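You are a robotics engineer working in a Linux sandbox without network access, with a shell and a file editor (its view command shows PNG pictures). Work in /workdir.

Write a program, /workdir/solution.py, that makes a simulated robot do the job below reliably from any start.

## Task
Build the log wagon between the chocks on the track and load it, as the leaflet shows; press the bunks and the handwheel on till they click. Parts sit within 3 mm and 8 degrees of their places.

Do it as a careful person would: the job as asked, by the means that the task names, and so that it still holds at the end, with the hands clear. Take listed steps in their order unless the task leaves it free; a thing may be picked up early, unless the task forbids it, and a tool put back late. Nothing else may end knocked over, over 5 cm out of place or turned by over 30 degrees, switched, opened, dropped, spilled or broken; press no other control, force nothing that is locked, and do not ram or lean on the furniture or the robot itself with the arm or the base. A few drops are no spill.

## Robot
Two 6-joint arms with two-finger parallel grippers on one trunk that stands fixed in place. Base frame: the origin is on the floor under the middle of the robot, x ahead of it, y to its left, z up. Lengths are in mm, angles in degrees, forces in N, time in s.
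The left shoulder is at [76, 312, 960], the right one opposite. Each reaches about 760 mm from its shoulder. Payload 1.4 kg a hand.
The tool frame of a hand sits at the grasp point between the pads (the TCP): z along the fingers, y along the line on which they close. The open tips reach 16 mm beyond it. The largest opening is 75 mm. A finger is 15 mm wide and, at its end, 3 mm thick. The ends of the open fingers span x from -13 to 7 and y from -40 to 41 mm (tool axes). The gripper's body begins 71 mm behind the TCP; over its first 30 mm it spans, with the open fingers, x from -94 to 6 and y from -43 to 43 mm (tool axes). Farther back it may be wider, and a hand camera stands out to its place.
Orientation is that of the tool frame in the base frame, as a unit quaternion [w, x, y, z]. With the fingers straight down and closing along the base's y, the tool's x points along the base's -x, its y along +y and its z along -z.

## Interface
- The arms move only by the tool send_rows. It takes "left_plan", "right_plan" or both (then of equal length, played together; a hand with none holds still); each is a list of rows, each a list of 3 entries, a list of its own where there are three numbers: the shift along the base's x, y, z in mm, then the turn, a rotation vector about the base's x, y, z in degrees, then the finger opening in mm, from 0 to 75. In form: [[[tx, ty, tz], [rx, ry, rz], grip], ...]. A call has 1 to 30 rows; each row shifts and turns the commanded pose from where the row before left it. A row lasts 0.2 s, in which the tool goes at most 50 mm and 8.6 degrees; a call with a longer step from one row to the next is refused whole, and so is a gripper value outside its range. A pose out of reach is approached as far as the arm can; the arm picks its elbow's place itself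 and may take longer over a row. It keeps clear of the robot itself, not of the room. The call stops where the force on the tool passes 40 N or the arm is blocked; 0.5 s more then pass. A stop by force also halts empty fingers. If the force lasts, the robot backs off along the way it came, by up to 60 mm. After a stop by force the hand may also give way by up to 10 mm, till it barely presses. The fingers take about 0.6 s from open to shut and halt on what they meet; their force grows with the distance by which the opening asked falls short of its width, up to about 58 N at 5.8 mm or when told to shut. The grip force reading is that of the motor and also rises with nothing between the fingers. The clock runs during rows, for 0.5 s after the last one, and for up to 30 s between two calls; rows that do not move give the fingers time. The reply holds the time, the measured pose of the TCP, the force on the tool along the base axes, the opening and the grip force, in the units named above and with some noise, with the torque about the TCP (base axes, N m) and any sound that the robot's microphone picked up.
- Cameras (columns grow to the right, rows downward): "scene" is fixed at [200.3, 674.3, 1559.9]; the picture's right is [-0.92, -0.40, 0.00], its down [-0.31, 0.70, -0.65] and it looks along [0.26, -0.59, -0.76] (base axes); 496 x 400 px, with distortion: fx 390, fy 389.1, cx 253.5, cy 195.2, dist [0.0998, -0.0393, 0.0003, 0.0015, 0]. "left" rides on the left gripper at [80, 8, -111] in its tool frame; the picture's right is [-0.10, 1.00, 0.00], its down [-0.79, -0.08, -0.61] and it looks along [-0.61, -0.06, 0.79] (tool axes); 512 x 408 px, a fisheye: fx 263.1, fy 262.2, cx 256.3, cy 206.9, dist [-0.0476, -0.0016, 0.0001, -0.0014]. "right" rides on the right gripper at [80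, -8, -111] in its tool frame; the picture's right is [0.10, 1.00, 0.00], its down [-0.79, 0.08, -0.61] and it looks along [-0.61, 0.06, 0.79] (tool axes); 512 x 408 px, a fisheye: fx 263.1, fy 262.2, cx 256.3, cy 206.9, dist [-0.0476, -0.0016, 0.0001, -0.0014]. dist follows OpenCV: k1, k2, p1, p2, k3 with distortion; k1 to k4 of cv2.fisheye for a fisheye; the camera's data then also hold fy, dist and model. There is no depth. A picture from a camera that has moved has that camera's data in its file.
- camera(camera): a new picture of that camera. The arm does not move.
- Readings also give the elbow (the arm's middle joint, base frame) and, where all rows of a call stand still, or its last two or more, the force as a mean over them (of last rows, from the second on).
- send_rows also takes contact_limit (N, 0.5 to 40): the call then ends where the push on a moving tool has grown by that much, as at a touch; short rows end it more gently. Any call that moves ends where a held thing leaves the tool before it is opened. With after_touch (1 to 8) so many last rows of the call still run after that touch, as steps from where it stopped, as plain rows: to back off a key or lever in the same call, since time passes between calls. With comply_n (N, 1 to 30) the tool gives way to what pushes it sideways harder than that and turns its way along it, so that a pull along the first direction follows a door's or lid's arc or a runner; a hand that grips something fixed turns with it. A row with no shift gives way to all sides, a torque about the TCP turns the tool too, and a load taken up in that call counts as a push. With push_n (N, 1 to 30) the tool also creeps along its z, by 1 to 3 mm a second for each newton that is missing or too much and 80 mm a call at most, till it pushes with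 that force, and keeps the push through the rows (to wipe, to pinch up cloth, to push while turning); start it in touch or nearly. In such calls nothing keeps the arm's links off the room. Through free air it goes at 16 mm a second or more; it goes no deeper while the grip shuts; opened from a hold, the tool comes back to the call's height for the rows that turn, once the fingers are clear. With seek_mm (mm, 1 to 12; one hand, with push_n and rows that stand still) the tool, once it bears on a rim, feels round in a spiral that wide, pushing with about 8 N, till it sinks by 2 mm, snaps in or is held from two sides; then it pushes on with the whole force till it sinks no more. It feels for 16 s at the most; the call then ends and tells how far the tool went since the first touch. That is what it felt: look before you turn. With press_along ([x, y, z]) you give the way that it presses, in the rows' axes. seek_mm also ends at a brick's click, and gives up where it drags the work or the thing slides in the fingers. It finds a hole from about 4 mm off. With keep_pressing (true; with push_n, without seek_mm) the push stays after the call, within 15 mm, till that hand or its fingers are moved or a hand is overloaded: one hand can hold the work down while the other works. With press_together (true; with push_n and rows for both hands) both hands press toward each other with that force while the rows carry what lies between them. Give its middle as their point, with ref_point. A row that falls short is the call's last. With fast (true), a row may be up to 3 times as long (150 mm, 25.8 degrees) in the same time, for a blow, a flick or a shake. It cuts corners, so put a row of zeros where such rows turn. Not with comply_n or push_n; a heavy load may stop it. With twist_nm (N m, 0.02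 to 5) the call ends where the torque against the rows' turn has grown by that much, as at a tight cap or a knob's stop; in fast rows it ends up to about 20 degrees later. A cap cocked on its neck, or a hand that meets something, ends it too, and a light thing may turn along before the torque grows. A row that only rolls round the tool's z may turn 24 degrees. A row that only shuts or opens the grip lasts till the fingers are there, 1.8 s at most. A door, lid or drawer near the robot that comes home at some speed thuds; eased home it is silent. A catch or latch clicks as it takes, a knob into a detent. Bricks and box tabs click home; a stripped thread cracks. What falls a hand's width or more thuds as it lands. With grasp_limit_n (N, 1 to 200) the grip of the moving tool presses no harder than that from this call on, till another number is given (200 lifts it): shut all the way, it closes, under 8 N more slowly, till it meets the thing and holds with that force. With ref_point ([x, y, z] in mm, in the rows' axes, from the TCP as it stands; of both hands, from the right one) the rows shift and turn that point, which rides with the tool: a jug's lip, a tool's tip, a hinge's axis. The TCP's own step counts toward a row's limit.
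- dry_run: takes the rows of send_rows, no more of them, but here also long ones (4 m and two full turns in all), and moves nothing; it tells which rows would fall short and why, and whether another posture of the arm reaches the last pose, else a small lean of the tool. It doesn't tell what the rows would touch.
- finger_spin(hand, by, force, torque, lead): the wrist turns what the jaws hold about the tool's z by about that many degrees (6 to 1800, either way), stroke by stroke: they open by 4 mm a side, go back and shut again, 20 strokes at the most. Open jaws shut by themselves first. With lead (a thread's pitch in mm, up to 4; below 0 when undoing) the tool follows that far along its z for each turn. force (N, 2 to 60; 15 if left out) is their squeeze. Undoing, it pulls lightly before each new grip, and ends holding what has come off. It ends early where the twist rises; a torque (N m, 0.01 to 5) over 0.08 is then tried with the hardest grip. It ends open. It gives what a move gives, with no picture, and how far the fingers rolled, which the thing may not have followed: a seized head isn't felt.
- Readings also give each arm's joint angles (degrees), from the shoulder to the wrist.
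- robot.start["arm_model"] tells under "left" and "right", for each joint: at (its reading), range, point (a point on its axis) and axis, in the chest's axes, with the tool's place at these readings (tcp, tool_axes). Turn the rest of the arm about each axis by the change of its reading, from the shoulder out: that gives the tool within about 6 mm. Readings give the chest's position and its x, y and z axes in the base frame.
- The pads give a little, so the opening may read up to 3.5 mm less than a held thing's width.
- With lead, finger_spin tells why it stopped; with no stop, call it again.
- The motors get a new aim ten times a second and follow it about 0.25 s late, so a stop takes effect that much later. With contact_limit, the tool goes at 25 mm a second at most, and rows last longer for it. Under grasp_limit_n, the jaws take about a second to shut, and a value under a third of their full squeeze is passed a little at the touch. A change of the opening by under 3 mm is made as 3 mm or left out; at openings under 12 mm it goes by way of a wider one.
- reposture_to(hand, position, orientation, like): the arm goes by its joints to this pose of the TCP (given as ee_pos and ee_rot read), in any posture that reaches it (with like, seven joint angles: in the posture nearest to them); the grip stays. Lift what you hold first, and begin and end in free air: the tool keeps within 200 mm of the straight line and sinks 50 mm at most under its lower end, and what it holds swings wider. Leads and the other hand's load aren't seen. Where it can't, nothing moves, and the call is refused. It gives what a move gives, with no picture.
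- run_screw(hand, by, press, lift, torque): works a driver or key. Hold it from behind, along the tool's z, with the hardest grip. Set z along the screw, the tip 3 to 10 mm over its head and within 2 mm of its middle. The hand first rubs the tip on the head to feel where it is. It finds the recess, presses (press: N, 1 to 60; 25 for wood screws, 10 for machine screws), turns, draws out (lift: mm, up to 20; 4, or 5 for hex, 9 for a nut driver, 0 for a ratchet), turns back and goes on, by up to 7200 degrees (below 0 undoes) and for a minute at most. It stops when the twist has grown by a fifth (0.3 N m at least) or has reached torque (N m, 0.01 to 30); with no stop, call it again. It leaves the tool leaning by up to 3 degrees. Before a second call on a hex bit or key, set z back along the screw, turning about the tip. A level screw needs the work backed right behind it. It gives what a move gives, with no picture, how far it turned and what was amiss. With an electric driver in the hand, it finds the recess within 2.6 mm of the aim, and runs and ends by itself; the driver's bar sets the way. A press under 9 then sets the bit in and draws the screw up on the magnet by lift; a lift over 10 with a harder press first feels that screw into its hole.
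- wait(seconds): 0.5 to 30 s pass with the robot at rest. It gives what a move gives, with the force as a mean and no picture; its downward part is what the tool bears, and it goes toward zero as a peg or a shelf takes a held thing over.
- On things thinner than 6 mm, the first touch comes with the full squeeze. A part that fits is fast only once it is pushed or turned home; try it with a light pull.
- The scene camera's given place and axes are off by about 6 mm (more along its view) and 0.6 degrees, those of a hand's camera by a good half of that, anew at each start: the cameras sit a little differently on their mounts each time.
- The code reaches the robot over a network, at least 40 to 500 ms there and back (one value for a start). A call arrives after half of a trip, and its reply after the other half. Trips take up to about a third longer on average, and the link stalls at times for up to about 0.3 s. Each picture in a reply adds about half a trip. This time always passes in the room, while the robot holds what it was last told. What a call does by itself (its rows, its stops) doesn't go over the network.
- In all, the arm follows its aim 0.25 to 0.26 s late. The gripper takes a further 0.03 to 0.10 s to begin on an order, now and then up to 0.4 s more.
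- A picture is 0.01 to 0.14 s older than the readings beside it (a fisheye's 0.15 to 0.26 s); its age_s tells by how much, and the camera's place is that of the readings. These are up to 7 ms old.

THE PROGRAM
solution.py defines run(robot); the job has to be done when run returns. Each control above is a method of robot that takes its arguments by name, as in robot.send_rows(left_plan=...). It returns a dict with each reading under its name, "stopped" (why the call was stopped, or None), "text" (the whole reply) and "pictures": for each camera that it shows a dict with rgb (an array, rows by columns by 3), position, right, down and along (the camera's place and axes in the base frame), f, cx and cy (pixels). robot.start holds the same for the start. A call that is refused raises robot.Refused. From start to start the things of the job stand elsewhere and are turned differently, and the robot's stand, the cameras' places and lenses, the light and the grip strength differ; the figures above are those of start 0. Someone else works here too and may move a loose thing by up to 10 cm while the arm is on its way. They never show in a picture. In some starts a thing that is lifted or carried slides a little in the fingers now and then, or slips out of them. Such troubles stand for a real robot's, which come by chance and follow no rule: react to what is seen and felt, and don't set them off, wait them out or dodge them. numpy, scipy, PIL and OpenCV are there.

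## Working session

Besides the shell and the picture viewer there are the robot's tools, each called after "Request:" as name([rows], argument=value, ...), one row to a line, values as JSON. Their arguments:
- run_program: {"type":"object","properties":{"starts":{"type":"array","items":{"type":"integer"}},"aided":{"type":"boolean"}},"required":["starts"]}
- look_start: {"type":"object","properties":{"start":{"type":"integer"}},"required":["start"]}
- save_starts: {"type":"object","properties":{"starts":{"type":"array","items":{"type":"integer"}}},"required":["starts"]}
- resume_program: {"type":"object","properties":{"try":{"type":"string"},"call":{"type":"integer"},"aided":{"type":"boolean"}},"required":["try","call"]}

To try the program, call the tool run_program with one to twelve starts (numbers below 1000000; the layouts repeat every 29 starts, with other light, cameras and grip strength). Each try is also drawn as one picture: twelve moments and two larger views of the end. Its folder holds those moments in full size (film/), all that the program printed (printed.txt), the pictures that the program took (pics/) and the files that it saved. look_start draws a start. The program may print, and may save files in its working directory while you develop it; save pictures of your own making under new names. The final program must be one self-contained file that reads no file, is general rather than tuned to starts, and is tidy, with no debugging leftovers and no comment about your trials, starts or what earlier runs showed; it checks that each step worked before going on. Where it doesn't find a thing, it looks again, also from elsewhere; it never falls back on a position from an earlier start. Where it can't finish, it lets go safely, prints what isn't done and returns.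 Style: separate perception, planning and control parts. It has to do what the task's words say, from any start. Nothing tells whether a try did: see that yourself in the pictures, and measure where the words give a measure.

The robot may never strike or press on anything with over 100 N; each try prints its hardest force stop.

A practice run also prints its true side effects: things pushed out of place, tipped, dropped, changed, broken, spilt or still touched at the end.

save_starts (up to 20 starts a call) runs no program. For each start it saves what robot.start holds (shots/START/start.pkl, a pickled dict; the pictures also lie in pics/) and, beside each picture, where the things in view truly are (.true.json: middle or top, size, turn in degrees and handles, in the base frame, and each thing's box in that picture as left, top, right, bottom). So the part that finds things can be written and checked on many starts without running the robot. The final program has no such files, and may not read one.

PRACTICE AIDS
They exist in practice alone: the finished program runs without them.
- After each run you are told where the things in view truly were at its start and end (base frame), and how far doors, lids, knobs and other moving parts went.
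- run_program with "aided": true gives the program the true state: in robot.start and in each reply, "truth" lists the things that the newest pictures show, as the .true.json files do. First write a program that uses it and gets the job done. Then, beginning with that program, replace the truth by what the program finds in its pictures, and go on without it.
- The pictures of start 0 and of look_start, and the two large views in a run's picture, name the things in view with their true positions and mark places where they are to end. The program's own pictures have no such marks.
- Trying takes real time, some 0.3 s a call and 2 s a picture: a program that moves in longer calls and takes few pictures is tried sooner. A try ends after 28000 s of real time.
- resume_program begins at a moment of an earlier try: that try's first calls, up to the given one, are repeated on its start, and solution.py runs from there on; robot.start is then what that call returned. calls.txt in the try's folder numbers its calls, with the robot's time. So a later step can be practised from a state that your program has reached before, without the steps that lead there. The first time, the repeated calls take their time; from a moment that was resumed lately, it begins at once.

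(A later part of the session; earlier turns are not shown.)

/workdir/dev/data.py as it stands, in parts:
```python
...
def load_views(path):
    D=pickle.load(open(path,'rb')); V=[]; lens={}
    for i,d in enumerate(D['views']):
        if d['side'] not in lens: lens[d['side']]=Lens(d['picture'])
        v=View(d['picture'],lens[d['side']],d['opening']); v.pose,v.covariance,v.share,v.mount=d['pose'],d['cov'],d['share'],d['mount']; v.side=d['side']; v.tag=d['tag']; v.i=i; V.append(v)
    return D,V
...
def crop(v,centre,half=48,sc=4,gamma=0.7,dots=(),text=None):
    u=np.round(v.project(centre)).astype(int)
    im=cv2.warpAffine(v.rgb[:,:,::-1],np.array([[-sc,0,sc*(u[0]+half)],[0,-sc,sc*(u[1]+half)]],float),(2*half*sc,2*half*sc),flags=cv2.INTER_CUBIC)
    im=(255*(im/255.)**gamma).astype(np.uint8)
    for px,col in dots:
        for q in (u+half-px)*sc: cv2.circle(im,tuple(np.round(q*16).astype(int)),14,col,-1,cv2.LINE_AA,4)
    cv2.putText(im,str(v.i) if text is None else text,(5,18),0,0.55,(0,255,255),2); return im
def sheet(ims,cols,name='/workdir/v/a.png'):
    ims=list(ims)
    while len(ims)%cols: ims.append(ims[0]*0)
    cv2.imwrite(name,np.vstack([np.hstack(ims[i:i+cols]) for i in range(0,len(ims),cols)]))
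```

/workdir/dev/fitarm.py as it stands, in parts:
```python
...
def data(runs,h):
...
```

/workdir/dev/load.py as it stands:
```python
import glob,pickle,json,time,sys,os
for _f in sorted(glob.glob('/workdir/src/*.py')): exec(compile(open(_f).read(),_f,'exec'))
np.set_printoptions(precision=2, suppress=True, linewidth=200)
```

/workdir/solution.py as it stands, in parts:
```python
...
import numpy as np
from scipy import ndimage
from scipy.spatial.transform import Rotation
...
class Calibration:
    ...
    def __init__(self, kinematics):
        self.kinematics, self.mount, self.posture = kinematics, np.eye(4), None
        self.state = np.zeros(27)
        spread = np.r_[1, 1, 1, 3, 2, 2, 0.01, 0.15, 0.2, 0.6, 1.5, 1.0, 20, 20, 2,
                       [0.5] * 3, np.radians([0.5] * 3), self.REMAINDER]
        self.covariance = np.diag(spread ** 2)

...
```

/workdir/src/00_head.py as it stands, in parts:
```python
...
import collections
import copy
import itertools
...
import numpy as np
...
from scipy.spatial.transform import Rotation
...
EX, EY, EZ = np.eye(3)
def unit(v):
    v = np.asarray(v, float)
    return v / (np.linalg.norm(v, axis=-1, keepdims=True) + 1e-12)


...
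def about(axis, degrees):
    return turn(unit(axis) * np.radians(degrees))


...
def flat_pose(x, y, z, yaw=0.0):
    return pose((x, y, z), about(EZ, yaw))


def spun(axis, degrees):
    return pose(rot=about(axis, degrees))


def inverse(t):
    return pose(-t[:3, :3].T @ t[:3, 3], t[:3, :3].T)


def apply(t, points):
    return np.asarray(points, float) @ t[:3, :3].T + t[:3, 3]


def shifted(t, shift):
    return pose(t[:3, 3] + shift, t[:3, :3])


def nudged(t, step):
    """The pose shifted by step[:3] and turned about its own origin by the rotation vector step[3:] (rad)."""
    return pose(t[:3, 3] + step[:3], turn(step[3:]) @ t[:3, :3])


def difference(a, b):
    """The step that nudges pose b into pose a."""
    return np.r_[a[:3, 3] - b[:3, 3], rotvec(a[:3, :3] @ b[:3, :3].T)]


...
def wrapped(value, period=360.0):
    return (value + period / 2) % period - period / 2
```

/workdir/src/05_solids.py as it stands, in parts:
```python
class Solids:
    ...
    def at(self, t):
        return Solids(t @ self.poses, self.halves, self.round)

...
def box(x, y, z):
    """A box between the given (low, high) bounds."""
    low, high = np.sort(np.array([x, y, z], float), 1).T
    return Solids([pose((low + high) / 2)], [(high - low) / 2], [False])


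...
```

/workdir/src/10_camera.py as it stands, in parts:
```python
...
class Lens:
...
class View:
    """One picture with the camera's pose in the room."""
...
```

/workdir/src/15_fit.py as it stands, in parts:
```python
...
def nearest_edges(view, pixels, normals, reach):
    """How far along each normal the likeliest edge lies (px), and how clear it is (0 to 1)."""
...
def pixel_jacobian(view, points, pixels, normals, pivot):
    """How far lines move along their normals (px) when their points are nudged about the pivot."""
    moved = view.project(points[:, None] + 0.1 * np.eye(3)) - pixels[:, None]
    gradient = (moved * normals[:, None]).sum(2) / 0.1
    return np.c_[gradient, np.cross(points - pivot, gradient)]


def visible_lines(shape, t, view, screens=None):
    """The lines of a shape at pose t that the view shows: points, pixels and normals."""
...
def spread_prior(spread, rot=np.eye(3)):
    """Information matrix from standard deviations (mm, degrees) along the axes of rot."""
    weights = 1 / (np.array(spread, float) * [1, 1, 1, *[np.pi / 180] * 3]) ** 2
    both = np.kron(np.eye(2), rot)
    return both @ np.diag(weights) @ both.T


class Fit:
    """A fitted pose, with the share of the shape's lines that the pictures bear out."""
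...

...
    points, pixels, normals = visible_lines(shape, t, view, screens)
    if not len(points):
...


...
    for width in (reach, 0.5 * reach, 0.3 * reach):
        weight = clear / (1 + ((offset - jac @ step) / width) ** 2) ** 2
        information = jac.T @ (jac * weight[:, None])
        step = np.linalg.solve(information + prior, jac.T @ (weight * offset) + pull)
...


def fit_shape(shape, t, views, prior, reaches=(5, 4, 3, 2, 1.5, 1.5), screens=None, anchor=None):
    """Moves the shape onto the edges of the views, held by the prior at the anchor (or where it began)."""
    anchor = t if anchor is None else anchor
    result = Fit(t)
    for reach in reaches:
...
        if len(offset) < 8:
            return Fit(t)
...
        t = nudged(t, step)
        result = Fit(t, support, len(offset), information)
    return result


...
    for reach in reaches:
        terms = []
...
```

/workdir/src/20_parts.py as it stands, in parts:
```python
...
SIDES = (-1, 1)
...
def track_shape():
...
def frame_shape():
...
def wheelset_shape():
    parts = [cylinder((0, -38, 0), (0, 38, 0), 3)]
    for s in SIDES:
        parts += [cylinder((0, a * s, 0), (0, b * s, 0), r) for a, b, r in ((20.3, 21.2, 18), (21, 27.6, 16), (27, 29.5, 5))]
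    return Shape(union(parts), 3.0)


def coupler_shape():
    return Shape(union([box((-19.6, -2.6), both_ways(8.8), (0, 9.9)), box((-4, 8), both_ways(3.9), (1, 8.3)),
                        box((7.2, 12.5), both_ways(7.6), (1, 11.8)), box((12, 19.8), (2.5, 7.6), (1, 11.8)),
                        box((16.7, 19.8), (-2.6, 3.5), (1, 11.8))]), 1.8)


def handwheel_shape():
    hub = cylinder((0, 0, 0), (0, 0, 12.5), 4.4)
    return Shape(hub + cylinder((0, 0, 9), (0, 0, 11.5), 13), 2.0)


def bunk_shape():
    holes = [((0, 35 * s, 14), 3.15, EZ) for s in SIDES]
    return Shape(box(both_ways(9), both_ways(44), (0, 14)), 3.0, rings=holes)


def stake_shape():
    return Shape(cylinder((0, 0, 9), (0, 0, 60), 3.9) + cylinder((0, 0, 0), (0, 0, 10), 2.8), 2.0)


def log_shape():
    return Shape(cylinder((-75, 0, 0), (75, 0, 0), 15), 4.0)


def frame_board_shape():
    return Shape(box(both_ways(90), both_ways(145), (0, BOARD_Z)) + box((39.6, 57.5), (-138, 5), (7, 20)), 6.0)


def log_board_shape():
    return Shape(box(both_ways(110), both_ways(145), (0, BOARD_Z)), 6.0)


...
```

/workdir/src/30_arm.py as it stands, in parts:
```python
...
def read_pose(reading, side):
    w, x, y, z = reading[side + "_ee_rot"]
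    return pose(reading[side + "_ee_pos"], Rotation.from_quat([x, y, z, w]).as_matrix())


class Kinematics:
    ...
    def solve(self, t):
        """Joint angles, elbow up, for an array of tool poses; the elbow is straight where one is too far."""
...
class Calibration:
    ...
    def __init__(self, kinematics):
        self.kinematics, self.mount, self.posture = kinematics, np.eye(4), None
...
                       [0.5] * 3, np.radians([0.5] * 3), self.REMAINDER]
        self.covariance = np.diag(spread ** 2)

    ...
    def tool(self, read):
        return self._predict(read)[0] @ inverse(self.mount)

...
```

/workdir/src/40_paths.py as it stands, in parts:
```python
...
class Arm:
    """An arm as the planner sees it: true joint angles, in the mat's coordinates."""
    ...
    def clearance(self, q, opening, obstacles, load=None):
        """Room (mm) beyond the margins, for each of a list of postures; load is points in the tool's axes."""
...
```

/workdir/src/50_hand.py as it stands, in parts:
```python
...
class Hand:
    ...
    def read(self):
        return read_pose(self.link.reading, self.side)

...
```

```bash
cd /workdir; for d in runs/010_*; do echo $d $(grep -c 'share 0.00' $d/log.txt) $(grep -c 'no ' $d/log.txt) $(grep -c False $d/log.txt) $(grep '^3 ' $d/log.txt | cut -c25-75); done; grep -h '^left\|^right' runs/010_*/log.txt | cut -c1-115
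```

```text
runs/010_start0 0 0 0 innov [ 1.06 -1.75 1.9 -2.83 1.59 3.02] sd [ 8
runs/010_start1 0 0 0 innov [-9.01 7.62 -3.19 -0.75 -2.59 -2.35] sd [ 8
runs/010_start10 0 0 0 innov [-9.2 6.15 0.13 -2.02 -0.67 -2.42] sd [ 8
runs/010_start11 0 0 0 innov [-0.52 -4.1 3.06 -1.82 2.24 2.12] sd [ 8
runs/010_start2 0 0 0 innov [ 8.34 -4.9 -1.67 -0.14 -1.55 0.61] sd [ 9
runs/010_start3 0 0 0 innov [12.11 1.21 -0.1 -0.12 -0.25 -0.28] sd [ 8
runs/010_start4 0 0 0 innov [-15.13 -7.62 2.82 -0.96 2.38 0.43]
runs/010_start5 1 0 0 innov [-3.36 0.47 -2.09 0.84 -1.5 0.68] sd [ 8
runs/010_start6 0 0 0 innov [ 7.4 -3.4 1.58 -4.02 1.57 3.53] sd [ 9
runs/010_start7 0 0 0 innov [ 1.61 5. -4.6 -0.6 -3.58 0.52] sd [ 9
runs/010_start8 0 0 0 innov [-8.45 1.13 -1.35 3.57 -1.27 -1.91] sd [ 9
runs/010_start9 0 0 0 innov [-3.49 1.77 0.23 -2.71 0.15 -2.58] sd [ 8
left [ 0.22 -0.29 -0.03  1.05  1.04 -1.64  0.    0.01  0.1   0.43  0.66  0.    3.01 -1.72 -0.27  0.05 -0.03 -0.03 -
right [ 0.42  0.11 -0.62  2.13  1.86 -2.33  0.    0.03  0.14  0.42  0.23 -0.    6.89  3.79  0.16  0.04 -0.14 -0.13 
left [ 0.12 -0.59 -0.22  0.75 -0.11 -3.08  0.    0.03  0.07  0.12  0.4   0.    0.85 -4.6  -0.69  0.14 -0.11 -0.2  -
right [ 0.97 -1.39  0.28 -1.88  2.48  2.81  0.    0.06  0.11  0.07  0.77 -0.   -6.52 -4.27  0.33 -0.03 -0.05 -0.06 
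left [-0.42 -0.12 -0.44  1.91 -1.28  0.5   0.    0.02  0.06  0.18  0.78  0.   -1.08 -4.34 -0.5   0.14  0.19 -0.09  
right [ 0.71 -0.61 -0.2   0.39  2.24  3.28  0.    0.03  0.1   0.24  0.14 -0.   -5.2  -5.34 -0.1   0.17 -0.07 -0.03 
left [-0.25 -0.12  0.22  0.65 -0.04 -3.32  0.   -0.    0.08  0.63  1.94 -0.    1.24 -5.92  0.8   0.14  0.06 -0.08 -
right [-0.08  0.11 -0.14  2.35  0.51 -1.83  0.    0.02  0.08  0.45  0.46 -0.    6.26 -1.62  0.47  0.11 -0.12 -0.17 
left [-0.43 -0.07  0.26 -2.87 -2.    0.96  0.   -0.04  0.06  0.25  0.74  0.    0.36 -0.93  1.63  0.01  0.28  0.06 -
right [ 0.03 -0.59  0.5  -1.44  1.31 -1.22  0.    0.04  0.05  0.36  0.53  0.    6.09 -2.77  0.67 -0.09  0.04 -0.05 
left [-0.79 -0.16 -0.58 -3.3  -2.04 -2.01  0.   -0.    0.14  0.98  1.8  -0.   -0.93 -6.93  0.93  0.04 -0.   -0.1  -
right [-0.08  0.52 -0.25 -0.62  0.5   0.45  0.    0.   -0.02  0.52  0.8   0.    7.3  -6.35  2.58 -0.05  0.28  0.16 
left [-0.22 -0.11 -0.15  3.96 -0.77 -1.32  0.    0.02  0.12  0.24 -0.52 -0.    3.19 -3.83 -2.08  0.09 -0.3  -0.3  -
right [ 0.2  -0.79  0.43  2.09 -0.12 -0.12  0.    0.05  0.1   0.08  0.77 -0.   -1.85 -6.2  -0.65  0.06 -0.04 -0.13 
left [-0.09  0.1  -0.3  -0.51  0.1   2.78  0.   -0.    0.13  0.97  0.18 -0.    0.96  2.51  2.12 -0.05  0.32  0.07 -
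right [ 0.08 -0.69  0.34 -1.86 -0.02 -0.79  0.    0.03  0.08  0.32  0.47  0.   -4.64  1.85  0.81 -0.06 -0.08 -0.17 
left [ 0.85  0.03  0.21 -0.27  2.3   3.24  0.   -0.01 -0.02  0.61  1.05  0.    3.64  7.35  0.42 -0.04  0.12  0.06 -
right [ 0.47  0.31 -0.43  2.64  2.86 -2.9   0.    0.03  0.08  0.48 -0.09 -0.   14.65 10.46 -0.9   0.05 -0.12 -0.15 
left [-0.19 -0.13 -0.11 -1.54 -0.49  2.3   0.    0.02  0.02  0.47  0.77 -0.    0.57  1.91  0.72  0.03  0.16 -0.   -
right [ 0.59 -0.81  0.17 -2.79  2.26  0.11  0.    0.04  0.08  0.29  0.79  0.   -2.34  2.68  0.9   0.09 -0.07 -0.16 
left [-0.1  -0.72  0.01  0.3  -0.64 -1.69  0.    0.04  0.1   0.25 -0.91 -0.    2.11 -3.07 -0.59  0.04 -0.12  0.04 -
right [-0.45 -1.57  0.33 -2.31 -2.23  1.87  0.    0.08  0.08  0.49  0.82 -0.   -7.74 -7.72 -0.71  0.02 -0.21 -0.38 
left [ 0.3  -0.52  0.06  0.4   0.46  5.33  0.    0.03  0.08  0.16 -0.36 -0.    3.81  7.78  0.03  0.01  0.04  0.08  
right [ 0.5  -0.73 -0.14  1.65  2.65  2.98  0.    0.04  0.13  0.06 -0.59 -0.    8.25  5.84 -1.78  0.06 -0.3  -0.21 
```

```bash
cd /workdir && python - <<'E'
s=open('src/30_arm.py').read()
s=s.replace('''        self.state = np.zeros(27)
        spread = np.r_[1, 1, 1, 3, 2, 2, 0.01, 0.15, 0.2, 0.6, 1.5, 1.0, 20, 20, 2,
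''','''        self.state = np.r_[np.zeros(6), 0, 0.03, 0.08, 0.4, 0.6, 0, np.zeros(15)]
        spread = np.r_[0.5, 0.6, 0.45, 2.5, 2.2, 2.6, 0.01, 0.05, 0.07, 0.35, 0.9, 0.6, 20, 20, 2,
''')
open('src/30_arm.py','w').write(s)
s=open('src/15_fit.py').read()
a=s.index('def fit_shape(')
s=s[:a]+'''def edge_terms(shape, t, view, reach, screens):
    """For each visible line: how it moves with the shape, how far off its edge lies, and how clear that is."""
    points, pixels, normals = visible_lines(shape, t, view, screens)
    if not len(points):
        return np.zeros((0, 6)), np.zeros(0), np.zeros(0)
    return pixel_jacobian(view, points, pixels, normals, t[:3, 3]), *nearest_edges(view, pixels, normals, reach)


def robust_step(jac, offset, clear, reach, prior, pull):
    """The step that brings the lines onto their edges, the information gained, and the lines' support."""
    step = np.zeros(len(prior))
    for width in (reach, 0.5 * reach, 0.3 * reach):
        weight = clear / (1 + ((offset - jac @ step) / width) ** 2) ** 2
        information = jac.T @ (jac * weight[:, None])
        step = np.linalg.solve(information + prior, jac.T @ (weight * offset) + pull)
    return step, information, (clear * np.exp(-((offset - jac @ step) / 0.8) ** 2)).sum() / (len(offset) + 5)


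def fit_shape(shape, t, views, prior, reaches=(5, 4, 3, 2, 1.5, 1.5), screens=None, anchor=None):
    """Moves the shape onto the edges of the views, held by the prior at the anchor (or where it began)."""
    anchor = t if anchor is None else anchor
    result = Fit(t)
    for reach in reaches:
        jac, offset, clear = map(np.concatenate, zip(*(edge_terms(shape, t, view, reach, screens) for view in views)))
        if len(offset) < 8:
            return Fit(t)
        step, information, support = robust_step(jac, offset, clear, reach, prior, prior @ difference(anchor, t))
        t = nudged(t, step)
        result = Fit(t, support, len(offset), information)
    return result


def fit_together(shape, t, views, prior, reaches=(5, 4, 3, 2, 1.5, 1.5), screens=None):
    """As fit_shape, but the cameras give way too, as far as they are unsure. Also gives the views so moved."""
    moved = [copy.copy(view) for view in views]
    anchor, result = t, Fit(t)
    priors = linalg.block_diag(prior, *(np.linalg.inv(view.covariance) for view in views))
    for reach in reaches:
        terms = []
        for k, view in enumerate(moved):
            jac, offset, clear = edge_terms(shape, t, view, reach, screens)
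            wide = np.zeros((len(jac), len(priors)))
            wide[:, :6] = jac
            wide[:, 6 * k + 6:6 * k + 12] = -jac
            wide[:, 6 * k + 9:6 * k + 12] -= np.cross(t[:3, 3] - view.pose[:3, 3], jac[:, :3])
            terms.append((wide, offset, clear))
        jac, offset, clear = map(np.concatenate, zip(*terms))
        if len(offset) < 8:
            return Fit(t), views
        pull = np.concatenate([difference(anchor, t), *(difference(a.pose, b.pose) for a, b in zip(views, moved))])
        step, information, support = robust_step(jac, offset, clear, reach, priors, priors @ pull)
        covariance = np.linalg.inv(information + priors)
        t = nudged(t, step[:6])
        for k, view in enumerate(moved):
            own = slice(6 * k + 6, 6 * k + 12)
            view.pose, view.covariance = nudged(view.pose, step[own]), covariance[own, own]
        result = Fit(t, support, len(offset), np.linalg.inv(covariance[:6, :6]) - prior)
    return result, moved
'''
open('src/15_fit.py','w').write(s)
s=open('src/00_head.py').read().replace('from scipy import ndimage','from scipy import linalg, ndimage'); open('src/00_head.py','w').write(s)
E
cat >> src/20_parts.py <<'E'


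PAD = np.array([0.5, 0.0, 10.5])
Grip = collections.namedtuple("Grip", "pose width cost fitting")


def grips(width, closing, down, points, leans, both_hands=False, fitting=True, cost=0.0):
    """Ways to hold a part, with the middle of the pads at each point, the first being the best.

    A lean turns the hand about the line on which it closes, its camera going down. Only a fitting grip
    serves to put the part in its place."""
    found = []
    for sign, (rank, point), lean in itertools.product(SIDES if both_hands else (1,), enumerate(points), leans):
        y = sign * np.array(closing, float)
        rot = np.array([np.cross(y, down), y, down]).T @ about(EY, -lean)
        found.append(Grip(pose(point - rot @ PAD, rot), width, cost + 0.25 * rank + ((lean - 10) / 28) ** 2, fitting))
    return found


def turnings(axis, step, flip=None):
    spins = [spun(axis, angle) for angle in range(0, 360, step)]
    return spins if flip is None else spins + [spun(flip, 180) @ spin for spin in spins]


class Kind:
    """A kind of part: its shape, the turns that leave it the same, how to hold it, and how deep it goes in."""

    def __init__(self, name, shape, symmetries=(np.eye(4),), ways=(), depth=0.0, centre=(0, 0, 0)):
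        self.name, self.shape, self.depth, self.centre = name, shape, depth, np.array(centre, float)
        self.symmetries, self.grips = np.array(symmetries), list(ways)


LEANS = (*range(-40, 40, 10), *range(35, 66, 5))
TRACK = Kind("track", track_shape(), turnings(EZ, 180))
FRAME_BOARD = Kind("frame board", frame_board_shape())
LOG_BOARD = Kind("log board", log_board_shape(), turnings(EZ, 180))
WHEELSET = Kind("wheelset", wheelset_shape(), turnings(EY, 10, EZ),
                grips(6, EX, -EZ, [(0, y, 0) for y in (0, 4, -4, 8, -8)], range(0, 56, 5)), 8)
FRAME = Kind("frame", frame_shape(), ways=grips(14, EY, -EZ, [(x, 0, 35) for x in (0, 14, -14)], LEANS, True),
             depth=14, centre=(0, 0, 35.5))
COUPLER = Kind("coupler", coupler_shape(), depth=6, centre=(0, 0, 6),
               ways=grips(17.6, EY, -EZ, [(x, 0, z) for z in (7.3, 8.5, 9.7) for x in (-9, -6)], LEANS, True)
               + grips(39.4, EX, -EZ, [(0, 2.5, z) for z in (7.5, 9.7)], LEANS, True, fitting=False, cost=1.0))
BUNK = Kind("bunk", bunk_shape(), turnings(EZ, 180),
            grips(18, EX, -EZ, [(0, y, z) for y in (0, 12, -12) for z in (8.5, 10.5)], LEANS), 8, (0, 0, 7))
HANDWHEEL = Kind("handwheel", handwheel_shape(), turnings(EZ, 10),
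                 grips(26, EY, -EZ, [(0, 0, 9.5), (0, 0, 11)], LEANS), 9, (0, 0, 6.5))
STAKE = Kind("stake", stake_shape(), turnings(EZ, 10), grips(7.8, EY, -EZ, [(0, 0, 46), (0, 0, 53)], LEANS), 9, (0, 0, 30))
LOG = Kind("log", log_shape(), turnings(EX, 10, EZ),
           grips(30, EY, -EZ, [(x, 0, z) for x in (0, 14, -14) for z in (0.5, 2.5)], range(-30, 51, 10)), 10)


class Thing:
    """A thing in the room. One that sits on another goes along with it."""

    def __init__(self, kind, t, carrier=None):
        self.kind, self.carrier, self.done = kind, carrier, False
        self.pose = t

    @property
    def pose(self):
        return self._own if self.carrier is None else self.carrier.pose @ self._own

    @pose.setter
    def pose(self, t):
        self._own = t if self.carrier is None else inverse(self.carrier.pose) @ t

    @property
    def centre(self):
        return apply(self.pose, self.kind.centre)

    @property
    def solids(self):
        return self.kind.shape.body.at(self.pose)

    def mount_on(self, carrier):
        t = self.pose
        self.carrier = carrier
        self.pose = t
E
sed -i 's/^import copy/import collections\nimport copy/' src/00_head.py
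cat > src/42_grasps.py <<'E'
# ======================================================================================================
# Planning: grasps
# ======================================================================================================

HOVER = 28.0
Site = collections.namedtuple("Site", "pose obstacles gap")
Hold = collections.namedtuple("Hold", "cost grip tool opening")
Transfer = collections.namedtuple("Transfer", "cost arm take put")


def way_out(tool):
    """The way in which open fingers leave a part: as nearly upward as their pads allow."""
    return unit(EZ - tool[:3, 1] * tool[2, 1])


def stretch_cost(arm, tools):
    """What it costs to have the tool at each pose and a little above it; infinite out of reach."""
    spare = np.minimum(*(arm.spare(arm.solve(pose(height * EZ) @ tools)) for height in (0, 18)))
    return np.where(spare > -2, (np.maximum(16 - spare, 0) / 9) ** 2, np.inf)


class Holds:
    """All ways for one arm to hold a part at a site; their room is worked out only when it is asked for."""

    def __init__(self, arm, kind, site, ways):
        self.arm, self.kind, self.site, self.ways = arm, kind, site, ways
        self.tools = site.pose @ kind.symmetries @ np.array([grip.pose for grip in ways])[:, None]
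        self.costs = np.full(self.tools.shape[:2], np.inf)
        upright = self.tools[..., 2, 2] < -0.3
        roll = np.degrees(np.arcsin(np.abs(self.tools[upright][:, 2, 1])))
        self.costs[upright] = stretch_cost(arm, self.tools[upright]) + (roll / 22) ** 2
        self.obstacles = site.obstacles + kind.shape.body.at(site.pose)
        self.known = {}

    def best(self, k):
        """The best hold with the k-th grip, or None."""
        if k not in self.known:
            self.known[k] = self._search(k)
        return self.known[k]

    def _search(self, k):
        order = np.argsort(self.costs[k])[:16]
        order = order[np.isfinite(self.costs[k, order])]
        grip, found = self.ways[k], None
        if not len(order):
            return None
        for play in (self.site.gap, 3.5) if self.site.gap > 3.5 else (self.site.gap,):
            opening, tools = max(min(grip.width + 2 * play, 75), 12.5), self.tools[k, order]
            rooms = self.arm.clearance(self.arm.solve(tools), opening, self.obstacles)
            costs = self.costs[k, order] + (np.maximum(2.5 - rooms, 0) / 2) ** 2 + 0.3 * (self.site.gap - play)
            for j in np.argsort(costs):
                if rooms[j] < 0 or found is not None and costs[j] > found.cost:
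                    continue
                way = [shifted(tools[j], way_out(tools[j]) * height) for height in (7, 15, HOVER)]
                if self.arm.clearance(self.arm.solve(np.array(way)), opening, self.obstacles).min() >= 0:
                    found = Hold(costs[j], grip, tools[j], opening)
        return found


def plan_transfer(arms, kind, source, target, fitting=True, limit=np.inf):
    """The best way to take a part at one site and put it down at another, or None."""
    ways = [grip for grip in kind.grips if grip.fitting or not fitting]
    options = []
    for arm in arms:
        takes, puts = Holds(arm, kind, source, ways), Holds(arm, kind, target, ways)
        least = takes.costs.min(1) + puts.costs.min(1) + [grip.cost for grip in ways]
        options += [(cost, k, takes, puts) for k, cost in enumerate(least) if cost < limit]
    best = None
    for least, k, takes, puts in sorted(options, key=lambda option: option[0]):
        if least >= limit:
            break
        if puts.best(k) and takes.best(k):
            cost = ways[k].cost + takes.best(k).cost + puts.best(k).cost
            if cost < limit:
                best, limit = Transfer(cost, takes.arm, takes.best(k), puts.best(k)), cost
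    return best
E
cat > /tmp/a.py <<'E'
exec(open('/workdir/dev/data.py').read())
S=pickle.load(open('shots/0/start.pkl','rb')); arms=[Arm(S,h) for h in('left','right')]
for a in arms:
    p=S['pictures'][a.side]; a.calibration.mount=inverse(read_pose(S,a.side))@View(p,Lens(p),75).pose
def show(n,t):
    if t is None: print('  ',n,'NONE'); return
    d=lambda h:'lean %3.0f roll %3.0f yaw %4.0f c%.1f'%(np.degrees(np.arctan2(-h.tool[2,0],-h.tool[2,2])),np.degrees(np.arcsin(h.tool[2,1])),np.degrees(np.arctan2(-h.tool[0,1],h.tool[1,1])),h.cost)
    print('  ',n,t.arm.side[0],'%.1f'%t.cost,d(t.take),'|',d(t.put))
for xt,yt in((435,100),(535,0),(585,150),(585,0)):
    print(xt,yt); t0=time.time()
    T=flat_pose(xt,yt,742,-90); W=T@pose((0,0,32.5))
    base=box((xt-235,1500),(-900,900),(600,742))+box((-5,170),(-275,175),(0,310)).at(pose((xt+145,yt,742),about(EY,29)))+TRACK.shape.body.at(T)
    base+=box((xt-200,xt+90),(yt+175,yt+355),(742,750))+box((xt-175,xt+115),(yt-385,yt-165),(742,750))
    ob=base
    def go(n,k,src,dst):
        global ob
        show(n,plan_transfer(arms,k,Site(src,base,8),Site(dst,ob,3.5))); ob=ob+k.shape.body.at(dst)
    for s in SIDES: go('wheelset',WHEELSET,flat_pose(xt-120,yt-240,768,-90),T@pose((52*s,0,42)))
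    go('frame',FRAME,flat_pose(xt-50,yt+305,750,0),W)
    for s in SIDES: go('coupler',COUPLER,flat_pose(xt-20,yt+220,750,-90),W@flat_pose(125.1*s,0,23,90-90*s))
    for s in SIDES: go('bunk',BUNK,flat_pose(xt-120,yt-330,750,-90),W@pose((52*s,0,41)))
    go('handwheel',HANDWHEEL,flat_pose(xt+50,yt+220,750),W@pose((98,-26,62)))
    for r in(1,-1):
        for s in SIDES: go('stake',STAKE,flat_pose(xt-100,yt+220,753),W@pose((52*s,35*r,46)))
    for i,p in enumerate([(0,15,70),(0,-15,70),(0,0,96)]): go('log',LOG,flat_pose(xt-30+56*i,yt-275,765,-90),W@pose(p))
    print(time.time()-t0)
E
python /tmp/a.py
```

```text
435 100
   wheelset l 0.1 lean  20 roll   0 yaw   -0 c0.0 | lean  20 roll   0 yaw   -0 c0.0
   wheelset l 0.1 lean  20 roll   0 yaw   -0 c0.0 | lean  20 roll   0 yaw   -0 c0.0
   frame l 0.0 lean  10 roll   0 yaw   -0 c0.0 | lean  10 roll   0 yaw  -90 c0.0
   coupler l 0.5 lean  -0 roll   0 yaw  -90 c0.4 | lean  -0 roll   0 yaw   90 c0.0
   coupler l 0.9 lean  10 roll   0 yaw  -90 c0.2 | lean  10 roll   0 yaw  -90 c0.2
   bunk r 2.0 lean  40 roll   0 yaw   -0 c0.6 | lean  40 roll   0 yaw   -0 c0.0
   bunk r 0.4 lean  20 roll   0 yaw   -0 c0.0 | lean  20 roll   0 yaw   -0 c0.0
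   handwheel l 0.0 lean  10 roll   0 yaw  -80 c0.0 | lean  10 roll   0 yaw   60 c0.0
   stake l 0.0 lean  10 roll   0 yaw  -80 c0.0 | lean  10 roll   0 yaw   60 c0.0
   stake l 0.0 lean  10 roll   0 yaw  -80 c0.0 | lean  10 roll   0 yaw   -0 c0.0
   stake l 0.0 lean  10 roll   0 yaw  -80 c0.0 | lean  10 roll   0 yaw   60 c0.0
   stake l 0.0 lean  10 roll   0 yaw  -80 c0.0 | lean  10 roll   0 yaw   60 c0.0
   log r 0.3 lean  20 roll   0 yaw   90 c0.0 | lean  20 roll -10 yaw   90 c0.2
   log r 4.3 lean  -0 roll   0 yaw   90 c0.0 | lean  -0 roll -40 yaw   90 c3.9
   log r 0.5 lean  30 roll   0 yaw   90 c0.0 | lean  30 roll   0 yaw   90 c0.0
1.6707146167755127
535 0
   wheelset r 0.5 lean  25 roll   0 yaw   -0 c0.0 | lean  25 roll  10 yaw   -0 c0.2
   wheelset r 0.1 lean  20 roll   0 yaw   -0 c0.0 | lean  20 roll   0 yaw   -0 c0.0
   frame l 0.8 lean  35 roll   0 yaw   -0 c0.0 | lean  35 roll   0 yaw  -90 c0.0
   coupler l 0.8 lean  -0 roll   0 yaw  -90 c0.4 | lean  -0 roll   0 yaw   90 c0.2
   coupler NONE
   bunk r 1.0 lean  35 roll   0 yaw   -0 c0.0 | lean  35 roll   0 yaw   -0 c0.0
   bunk r 0.4 lean  20 roll   0 yaw   -0 c0.0 | lean  20 roll   0 yaw   -0 c0.0
   handwheel l 1.0 lean  35 roll   0 yaw   70 c0.2 | lean  35 roll   0 yaw  -20 c0.0
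   stake l 0.5 lean  30 roll   0 yaw  -40 c0.0 | lean  30 roll   0 yaw  -10 c0.0
   stake l 1.1 lean  40 roll   0 yaw  -40 c0.0 | lean  40 roll   0 yaw  -50 c0.0
   stake l 0.1 lean  20 roll   0 yaw  -80 c0.0 | lean  20 roll   0 yaw   30 c0.0
   stake l 0.5 lean  30 roll   0 yaw  -40 c0.0 | lean  30 roll   0 yaw  -10 c0.0
   log r 0.7 lean  30 roll   0 yaw   90 c0.0 | lean  30 roll -10 yaw   90 c0.2
   log r 4.3 lean  -0 roll   0 yaw   90 c0.0 | lean  -0 roll -40 yaw   90 c3.9
   log r 1.2 lean  30 roll -10 yaw   90 c0.2 | lean  30 roll -10 yaw   90 c0.2
1.211113691329956
585 150
   wheelset l 0.3 lean  25 roll   0 yaw   -0 c0.0 | lean  25 roll   0 yaw   -0 c0.0
   wheelset l 0.3 lean  25 roll   0 yaw   -0 c0.0 | lean  25 roll   0 yaw   -0 c0.0
   frame l 2.2 lean  45 roll   0 yaw   -0 c0.0 | lean  45 roll   0 yaw  -90 c0.7
   coupler NONE
   coupler NONE
   bunk l 2.5 lean  50 roll   0 yaw   -0 c0.2 | lean  50 roll   0 yaw   -0 c0.0
   bunk l 2.5 lean  50 roll   0 yaw   -0 c0.2 | lean  50 roll   0 yaw   -0 c0.0
   handwheel l 0.7 lean  30 roll   0 yaw   50 c0.2 | lean  30 roll   0 yaw   20 c0.0
   stake l 0.5 lean  30 roll   0 yaw  -40 c0.0 | lean  30 roll   0 yaw   -0 c0.0
   stake l 0.8 lean  35 roll   0 yaw  -40 c0.0 | lean  35 roll   0 yaw   -0 c0.0
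   stake l 0.1 lean  20 roll   0 yaw  -40 c0.0 | lean  20 roll   0 yaw   50 c0.0
   stake l 0.1 lean  20 roll   0 yaw  -40 c0.0 | lean  20 roll   0 yaw  -10 c0.0
   log l 2.8 lean  40 roll  20 yaw  -90 c1.2 | lean  40 roll  10 yaw  -90 c0.2
   log r 6.1 lean  20 roll -10 yaw   90 c0.6 | lean  20 roll -50 yaw   90 c5.2
   log NONE
1.4242887496948242
585 0
   wheelset r 1.3 lean  30 roll   0 yaw   -0 c0.0 | lean  30 roll  20 yaw   -0 c0.8
   wheelset r 0.5 lean  25 roll   0 yaw   -0 c0.0 | lean  25 roll  10 yaw   -0 c0.2
   frame l 3.2 lean  55 roll   0 yaw   -0 c0.0 | lean  55 roll   0 yaw  -90 c0.6
   coupler NONE
   coupler NONE
   bunk r 1.8 lean  45 roll   0 yaw   -0 c0.0 | lean  45 roll   0 yaw   -0 c0.0
   bunk r 0.8 lean  30 roll   0 yaw   -0 c0.0 | lean  30 roll   0 yaw   -0 c0.0
   handwheel l 1.6 lean  40 roll   0 yaw  -40 c0.0 | lean  40 roll   0 yaw  -40 c0.2
   stake l 1.1 lean  40 roll   0 yaw  -40 c0.0 | lean  40 roll   0 yaw  -10 c0.0
   stake l 2.0 lean  50 roll   0 yaw  -40 c0.0 | lean  50 roll   0 yaw  -50 c0.0
   stake l 0.5 lean  30 roll   0 yaw  -40 c0.0 | lean  30 roll   0 yaw   20 c0.0
   stake l 0.8 lean  35 roll   0 yaw  -40 c0.0 | lean  35 roll   0 yaw  -40 c0.0
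   log r 1.3 lean  30 roll   0 yaw   90 c0.0 | lean  30 roll -20 yaw   90 c0.8
   log r 4.5 lean  -0 roll  10 yaw  -90 c0.2 | lean  -0 roll -40 yaw   90 c3.9
   log r 5.6 lean  -0 roll  20 yaw  -90 c0.9 | lean  -0 roll  20 yaw  -90 c3.9
1.3147149085998535
```

```bash
cd /workdir && cat >> dev/data.py <<'E'
KINDS={'wheelset':WHEELSET,'wagon frame':FRAME,'knuckle coupler':COUPLER,'stake':STAKE,'log':LOG,'log bunk':BUNK,'brake handwheel':HANDWHEEL,'chocked track':TRACK,'wagon frame board':FRAME_BOARD,'wheel and log board':LOG_BOARD}
def offset(D): return np.r_[wrapped(D['origin']-[-8.5,-5],50),0]
def truth_things(D):
    out=[]
    for t in D['truth']:
        k=KINDS.get(t['name'])
        if k is None: continue
        h=k.shape.hull; c=(h.min(0)+h.max(0))/2; R=about(EZ,t['yaw'])
        out.append((k,pose(np.array(t['centre'])+offset(D)-R@c,R),t))
    return out
E
python - <<'E'
exec(open('/workdir/dev/data.py').read())
ims=[]
for s in range(12):
    D,V=load_views(f'/workdir/runs/010_start{s}/views.pkl')
    T=truth_things(D); tr=[t for k,t,_ in T if k is TRACK][0]; tr[2,3]=742
    F=fit_shape(TRACK.shape,tr,[V[11],V[17],V[1]],spread_prior([3,3,.1,.1,.1,1]))
    print(s,len(T),'track off',(F.pose-tr)[:3,3],'%.2f'%F.support,'mat',np.median(V[13].rgb[V[13].mat],0),np.median(V[6].rgb[V[6].mat],0),'noise %.1f %.1f'%(V[13].noise,V[6].noise),[(n['name'][:7],n['tilt']) for k,t,n in T if n['tilt']])
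    ims.append(crop(V[13],tr[:3,3]+[-140,-250,10],110,1.4.__ceil__(),0.8,text=str(s)))
print(set(t['name'] for t in D['truth']))
sheet(ims,4)
E
```

```text
0 18 track off [ 0.33 -0.02  0.04] 0.52 mat [69. 93. 68.] [ 85. 127. 101.] noise 2.2 1.8 [('wheelse', 11)]
1 18 track off [ 0.42 -0.13  0.03] 0.58 mat [49. 73. 58.] [ 71. 110.  88.] noise 1.8 1.3 [('wheelse', 7), ('log bun', 28)]
2 18 track off [ 0.51 -0.06  0.09] 0.60 mat [ 69. 101.  76.] [ 96. 127.  90.] noise 2.0 2.1 [('wheelse', 11)]
3 18 track off [ 0.42 -0.11 -0.  ] 0.53 mat [ 68. 103.  83.] [ 94. 142. 118.] noise 2.2 1.8 [('wheelse', 11), ('log', 1), ('log', 9), ('log bun', 8)]
4 18 track off [ 0.35 -0.    0.05] 0.65 mat [ 76. 112.  88.] [ 95. 139. 111.] noise 1.8 1.8 [('wheelse', 25), ('log bun', 19)]
5 18 track off [ 0.26 -0.07  0.01] 0.54 mat [ 61. 113. 102.] [ 97. 143. 113.] noise 2.1 1.5 [('wheelse', 11), ('wheelse', 3)]
6 18 track off [ 0.35 -0.04 -0.03] 0.53 mat [ 78.  112.5  84. ] [106. 145. 105.] noise 2.2 2.4 [('wheelse', 11)]
7 18 track off [0.13 0.04 0.02] 0.56 mat [59. 92. 74.] [ 79. 112.  86.] noise 2.0 1.9 [('wheelse', 13)]
8 18 track off [ 0.56 -0.11  0.03] 0.55 mat [57. 85. 67.] [ 91. 134. 104.] noise 2.0 1.8 [('log bun', 90)]
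9 18 track off [ 0.3  -0.08  0.03] 0.58 mat [62. 90. 66.] [ 96. 133.  99.] noise 2.2 1.5 [('wheelse', 7), ('wheelse', 59)]
10 18 track off [ 0.3  -0.03  0.03] 0.56 mat [ 68. 100.  81.] [ 81. 121.  94.] noise 1.8 1.5 [('wheelse', 25), ('log bun', 90)]
11 18 track off [ 0.46 -0.05  0.05] 0.49 mat [54. 82. 63.] [ 79. 113.  86.] noise 2.3 1.8 [('wheelse', 11), ('wheelse', 11)]
{'log bunk', 'wheel and log board', 'log', 'chocked track', 'knuckle coupler', 'wagon frame', 'stake', 'wagon frame board', 'wheelset', 'brake handwheel'}
```

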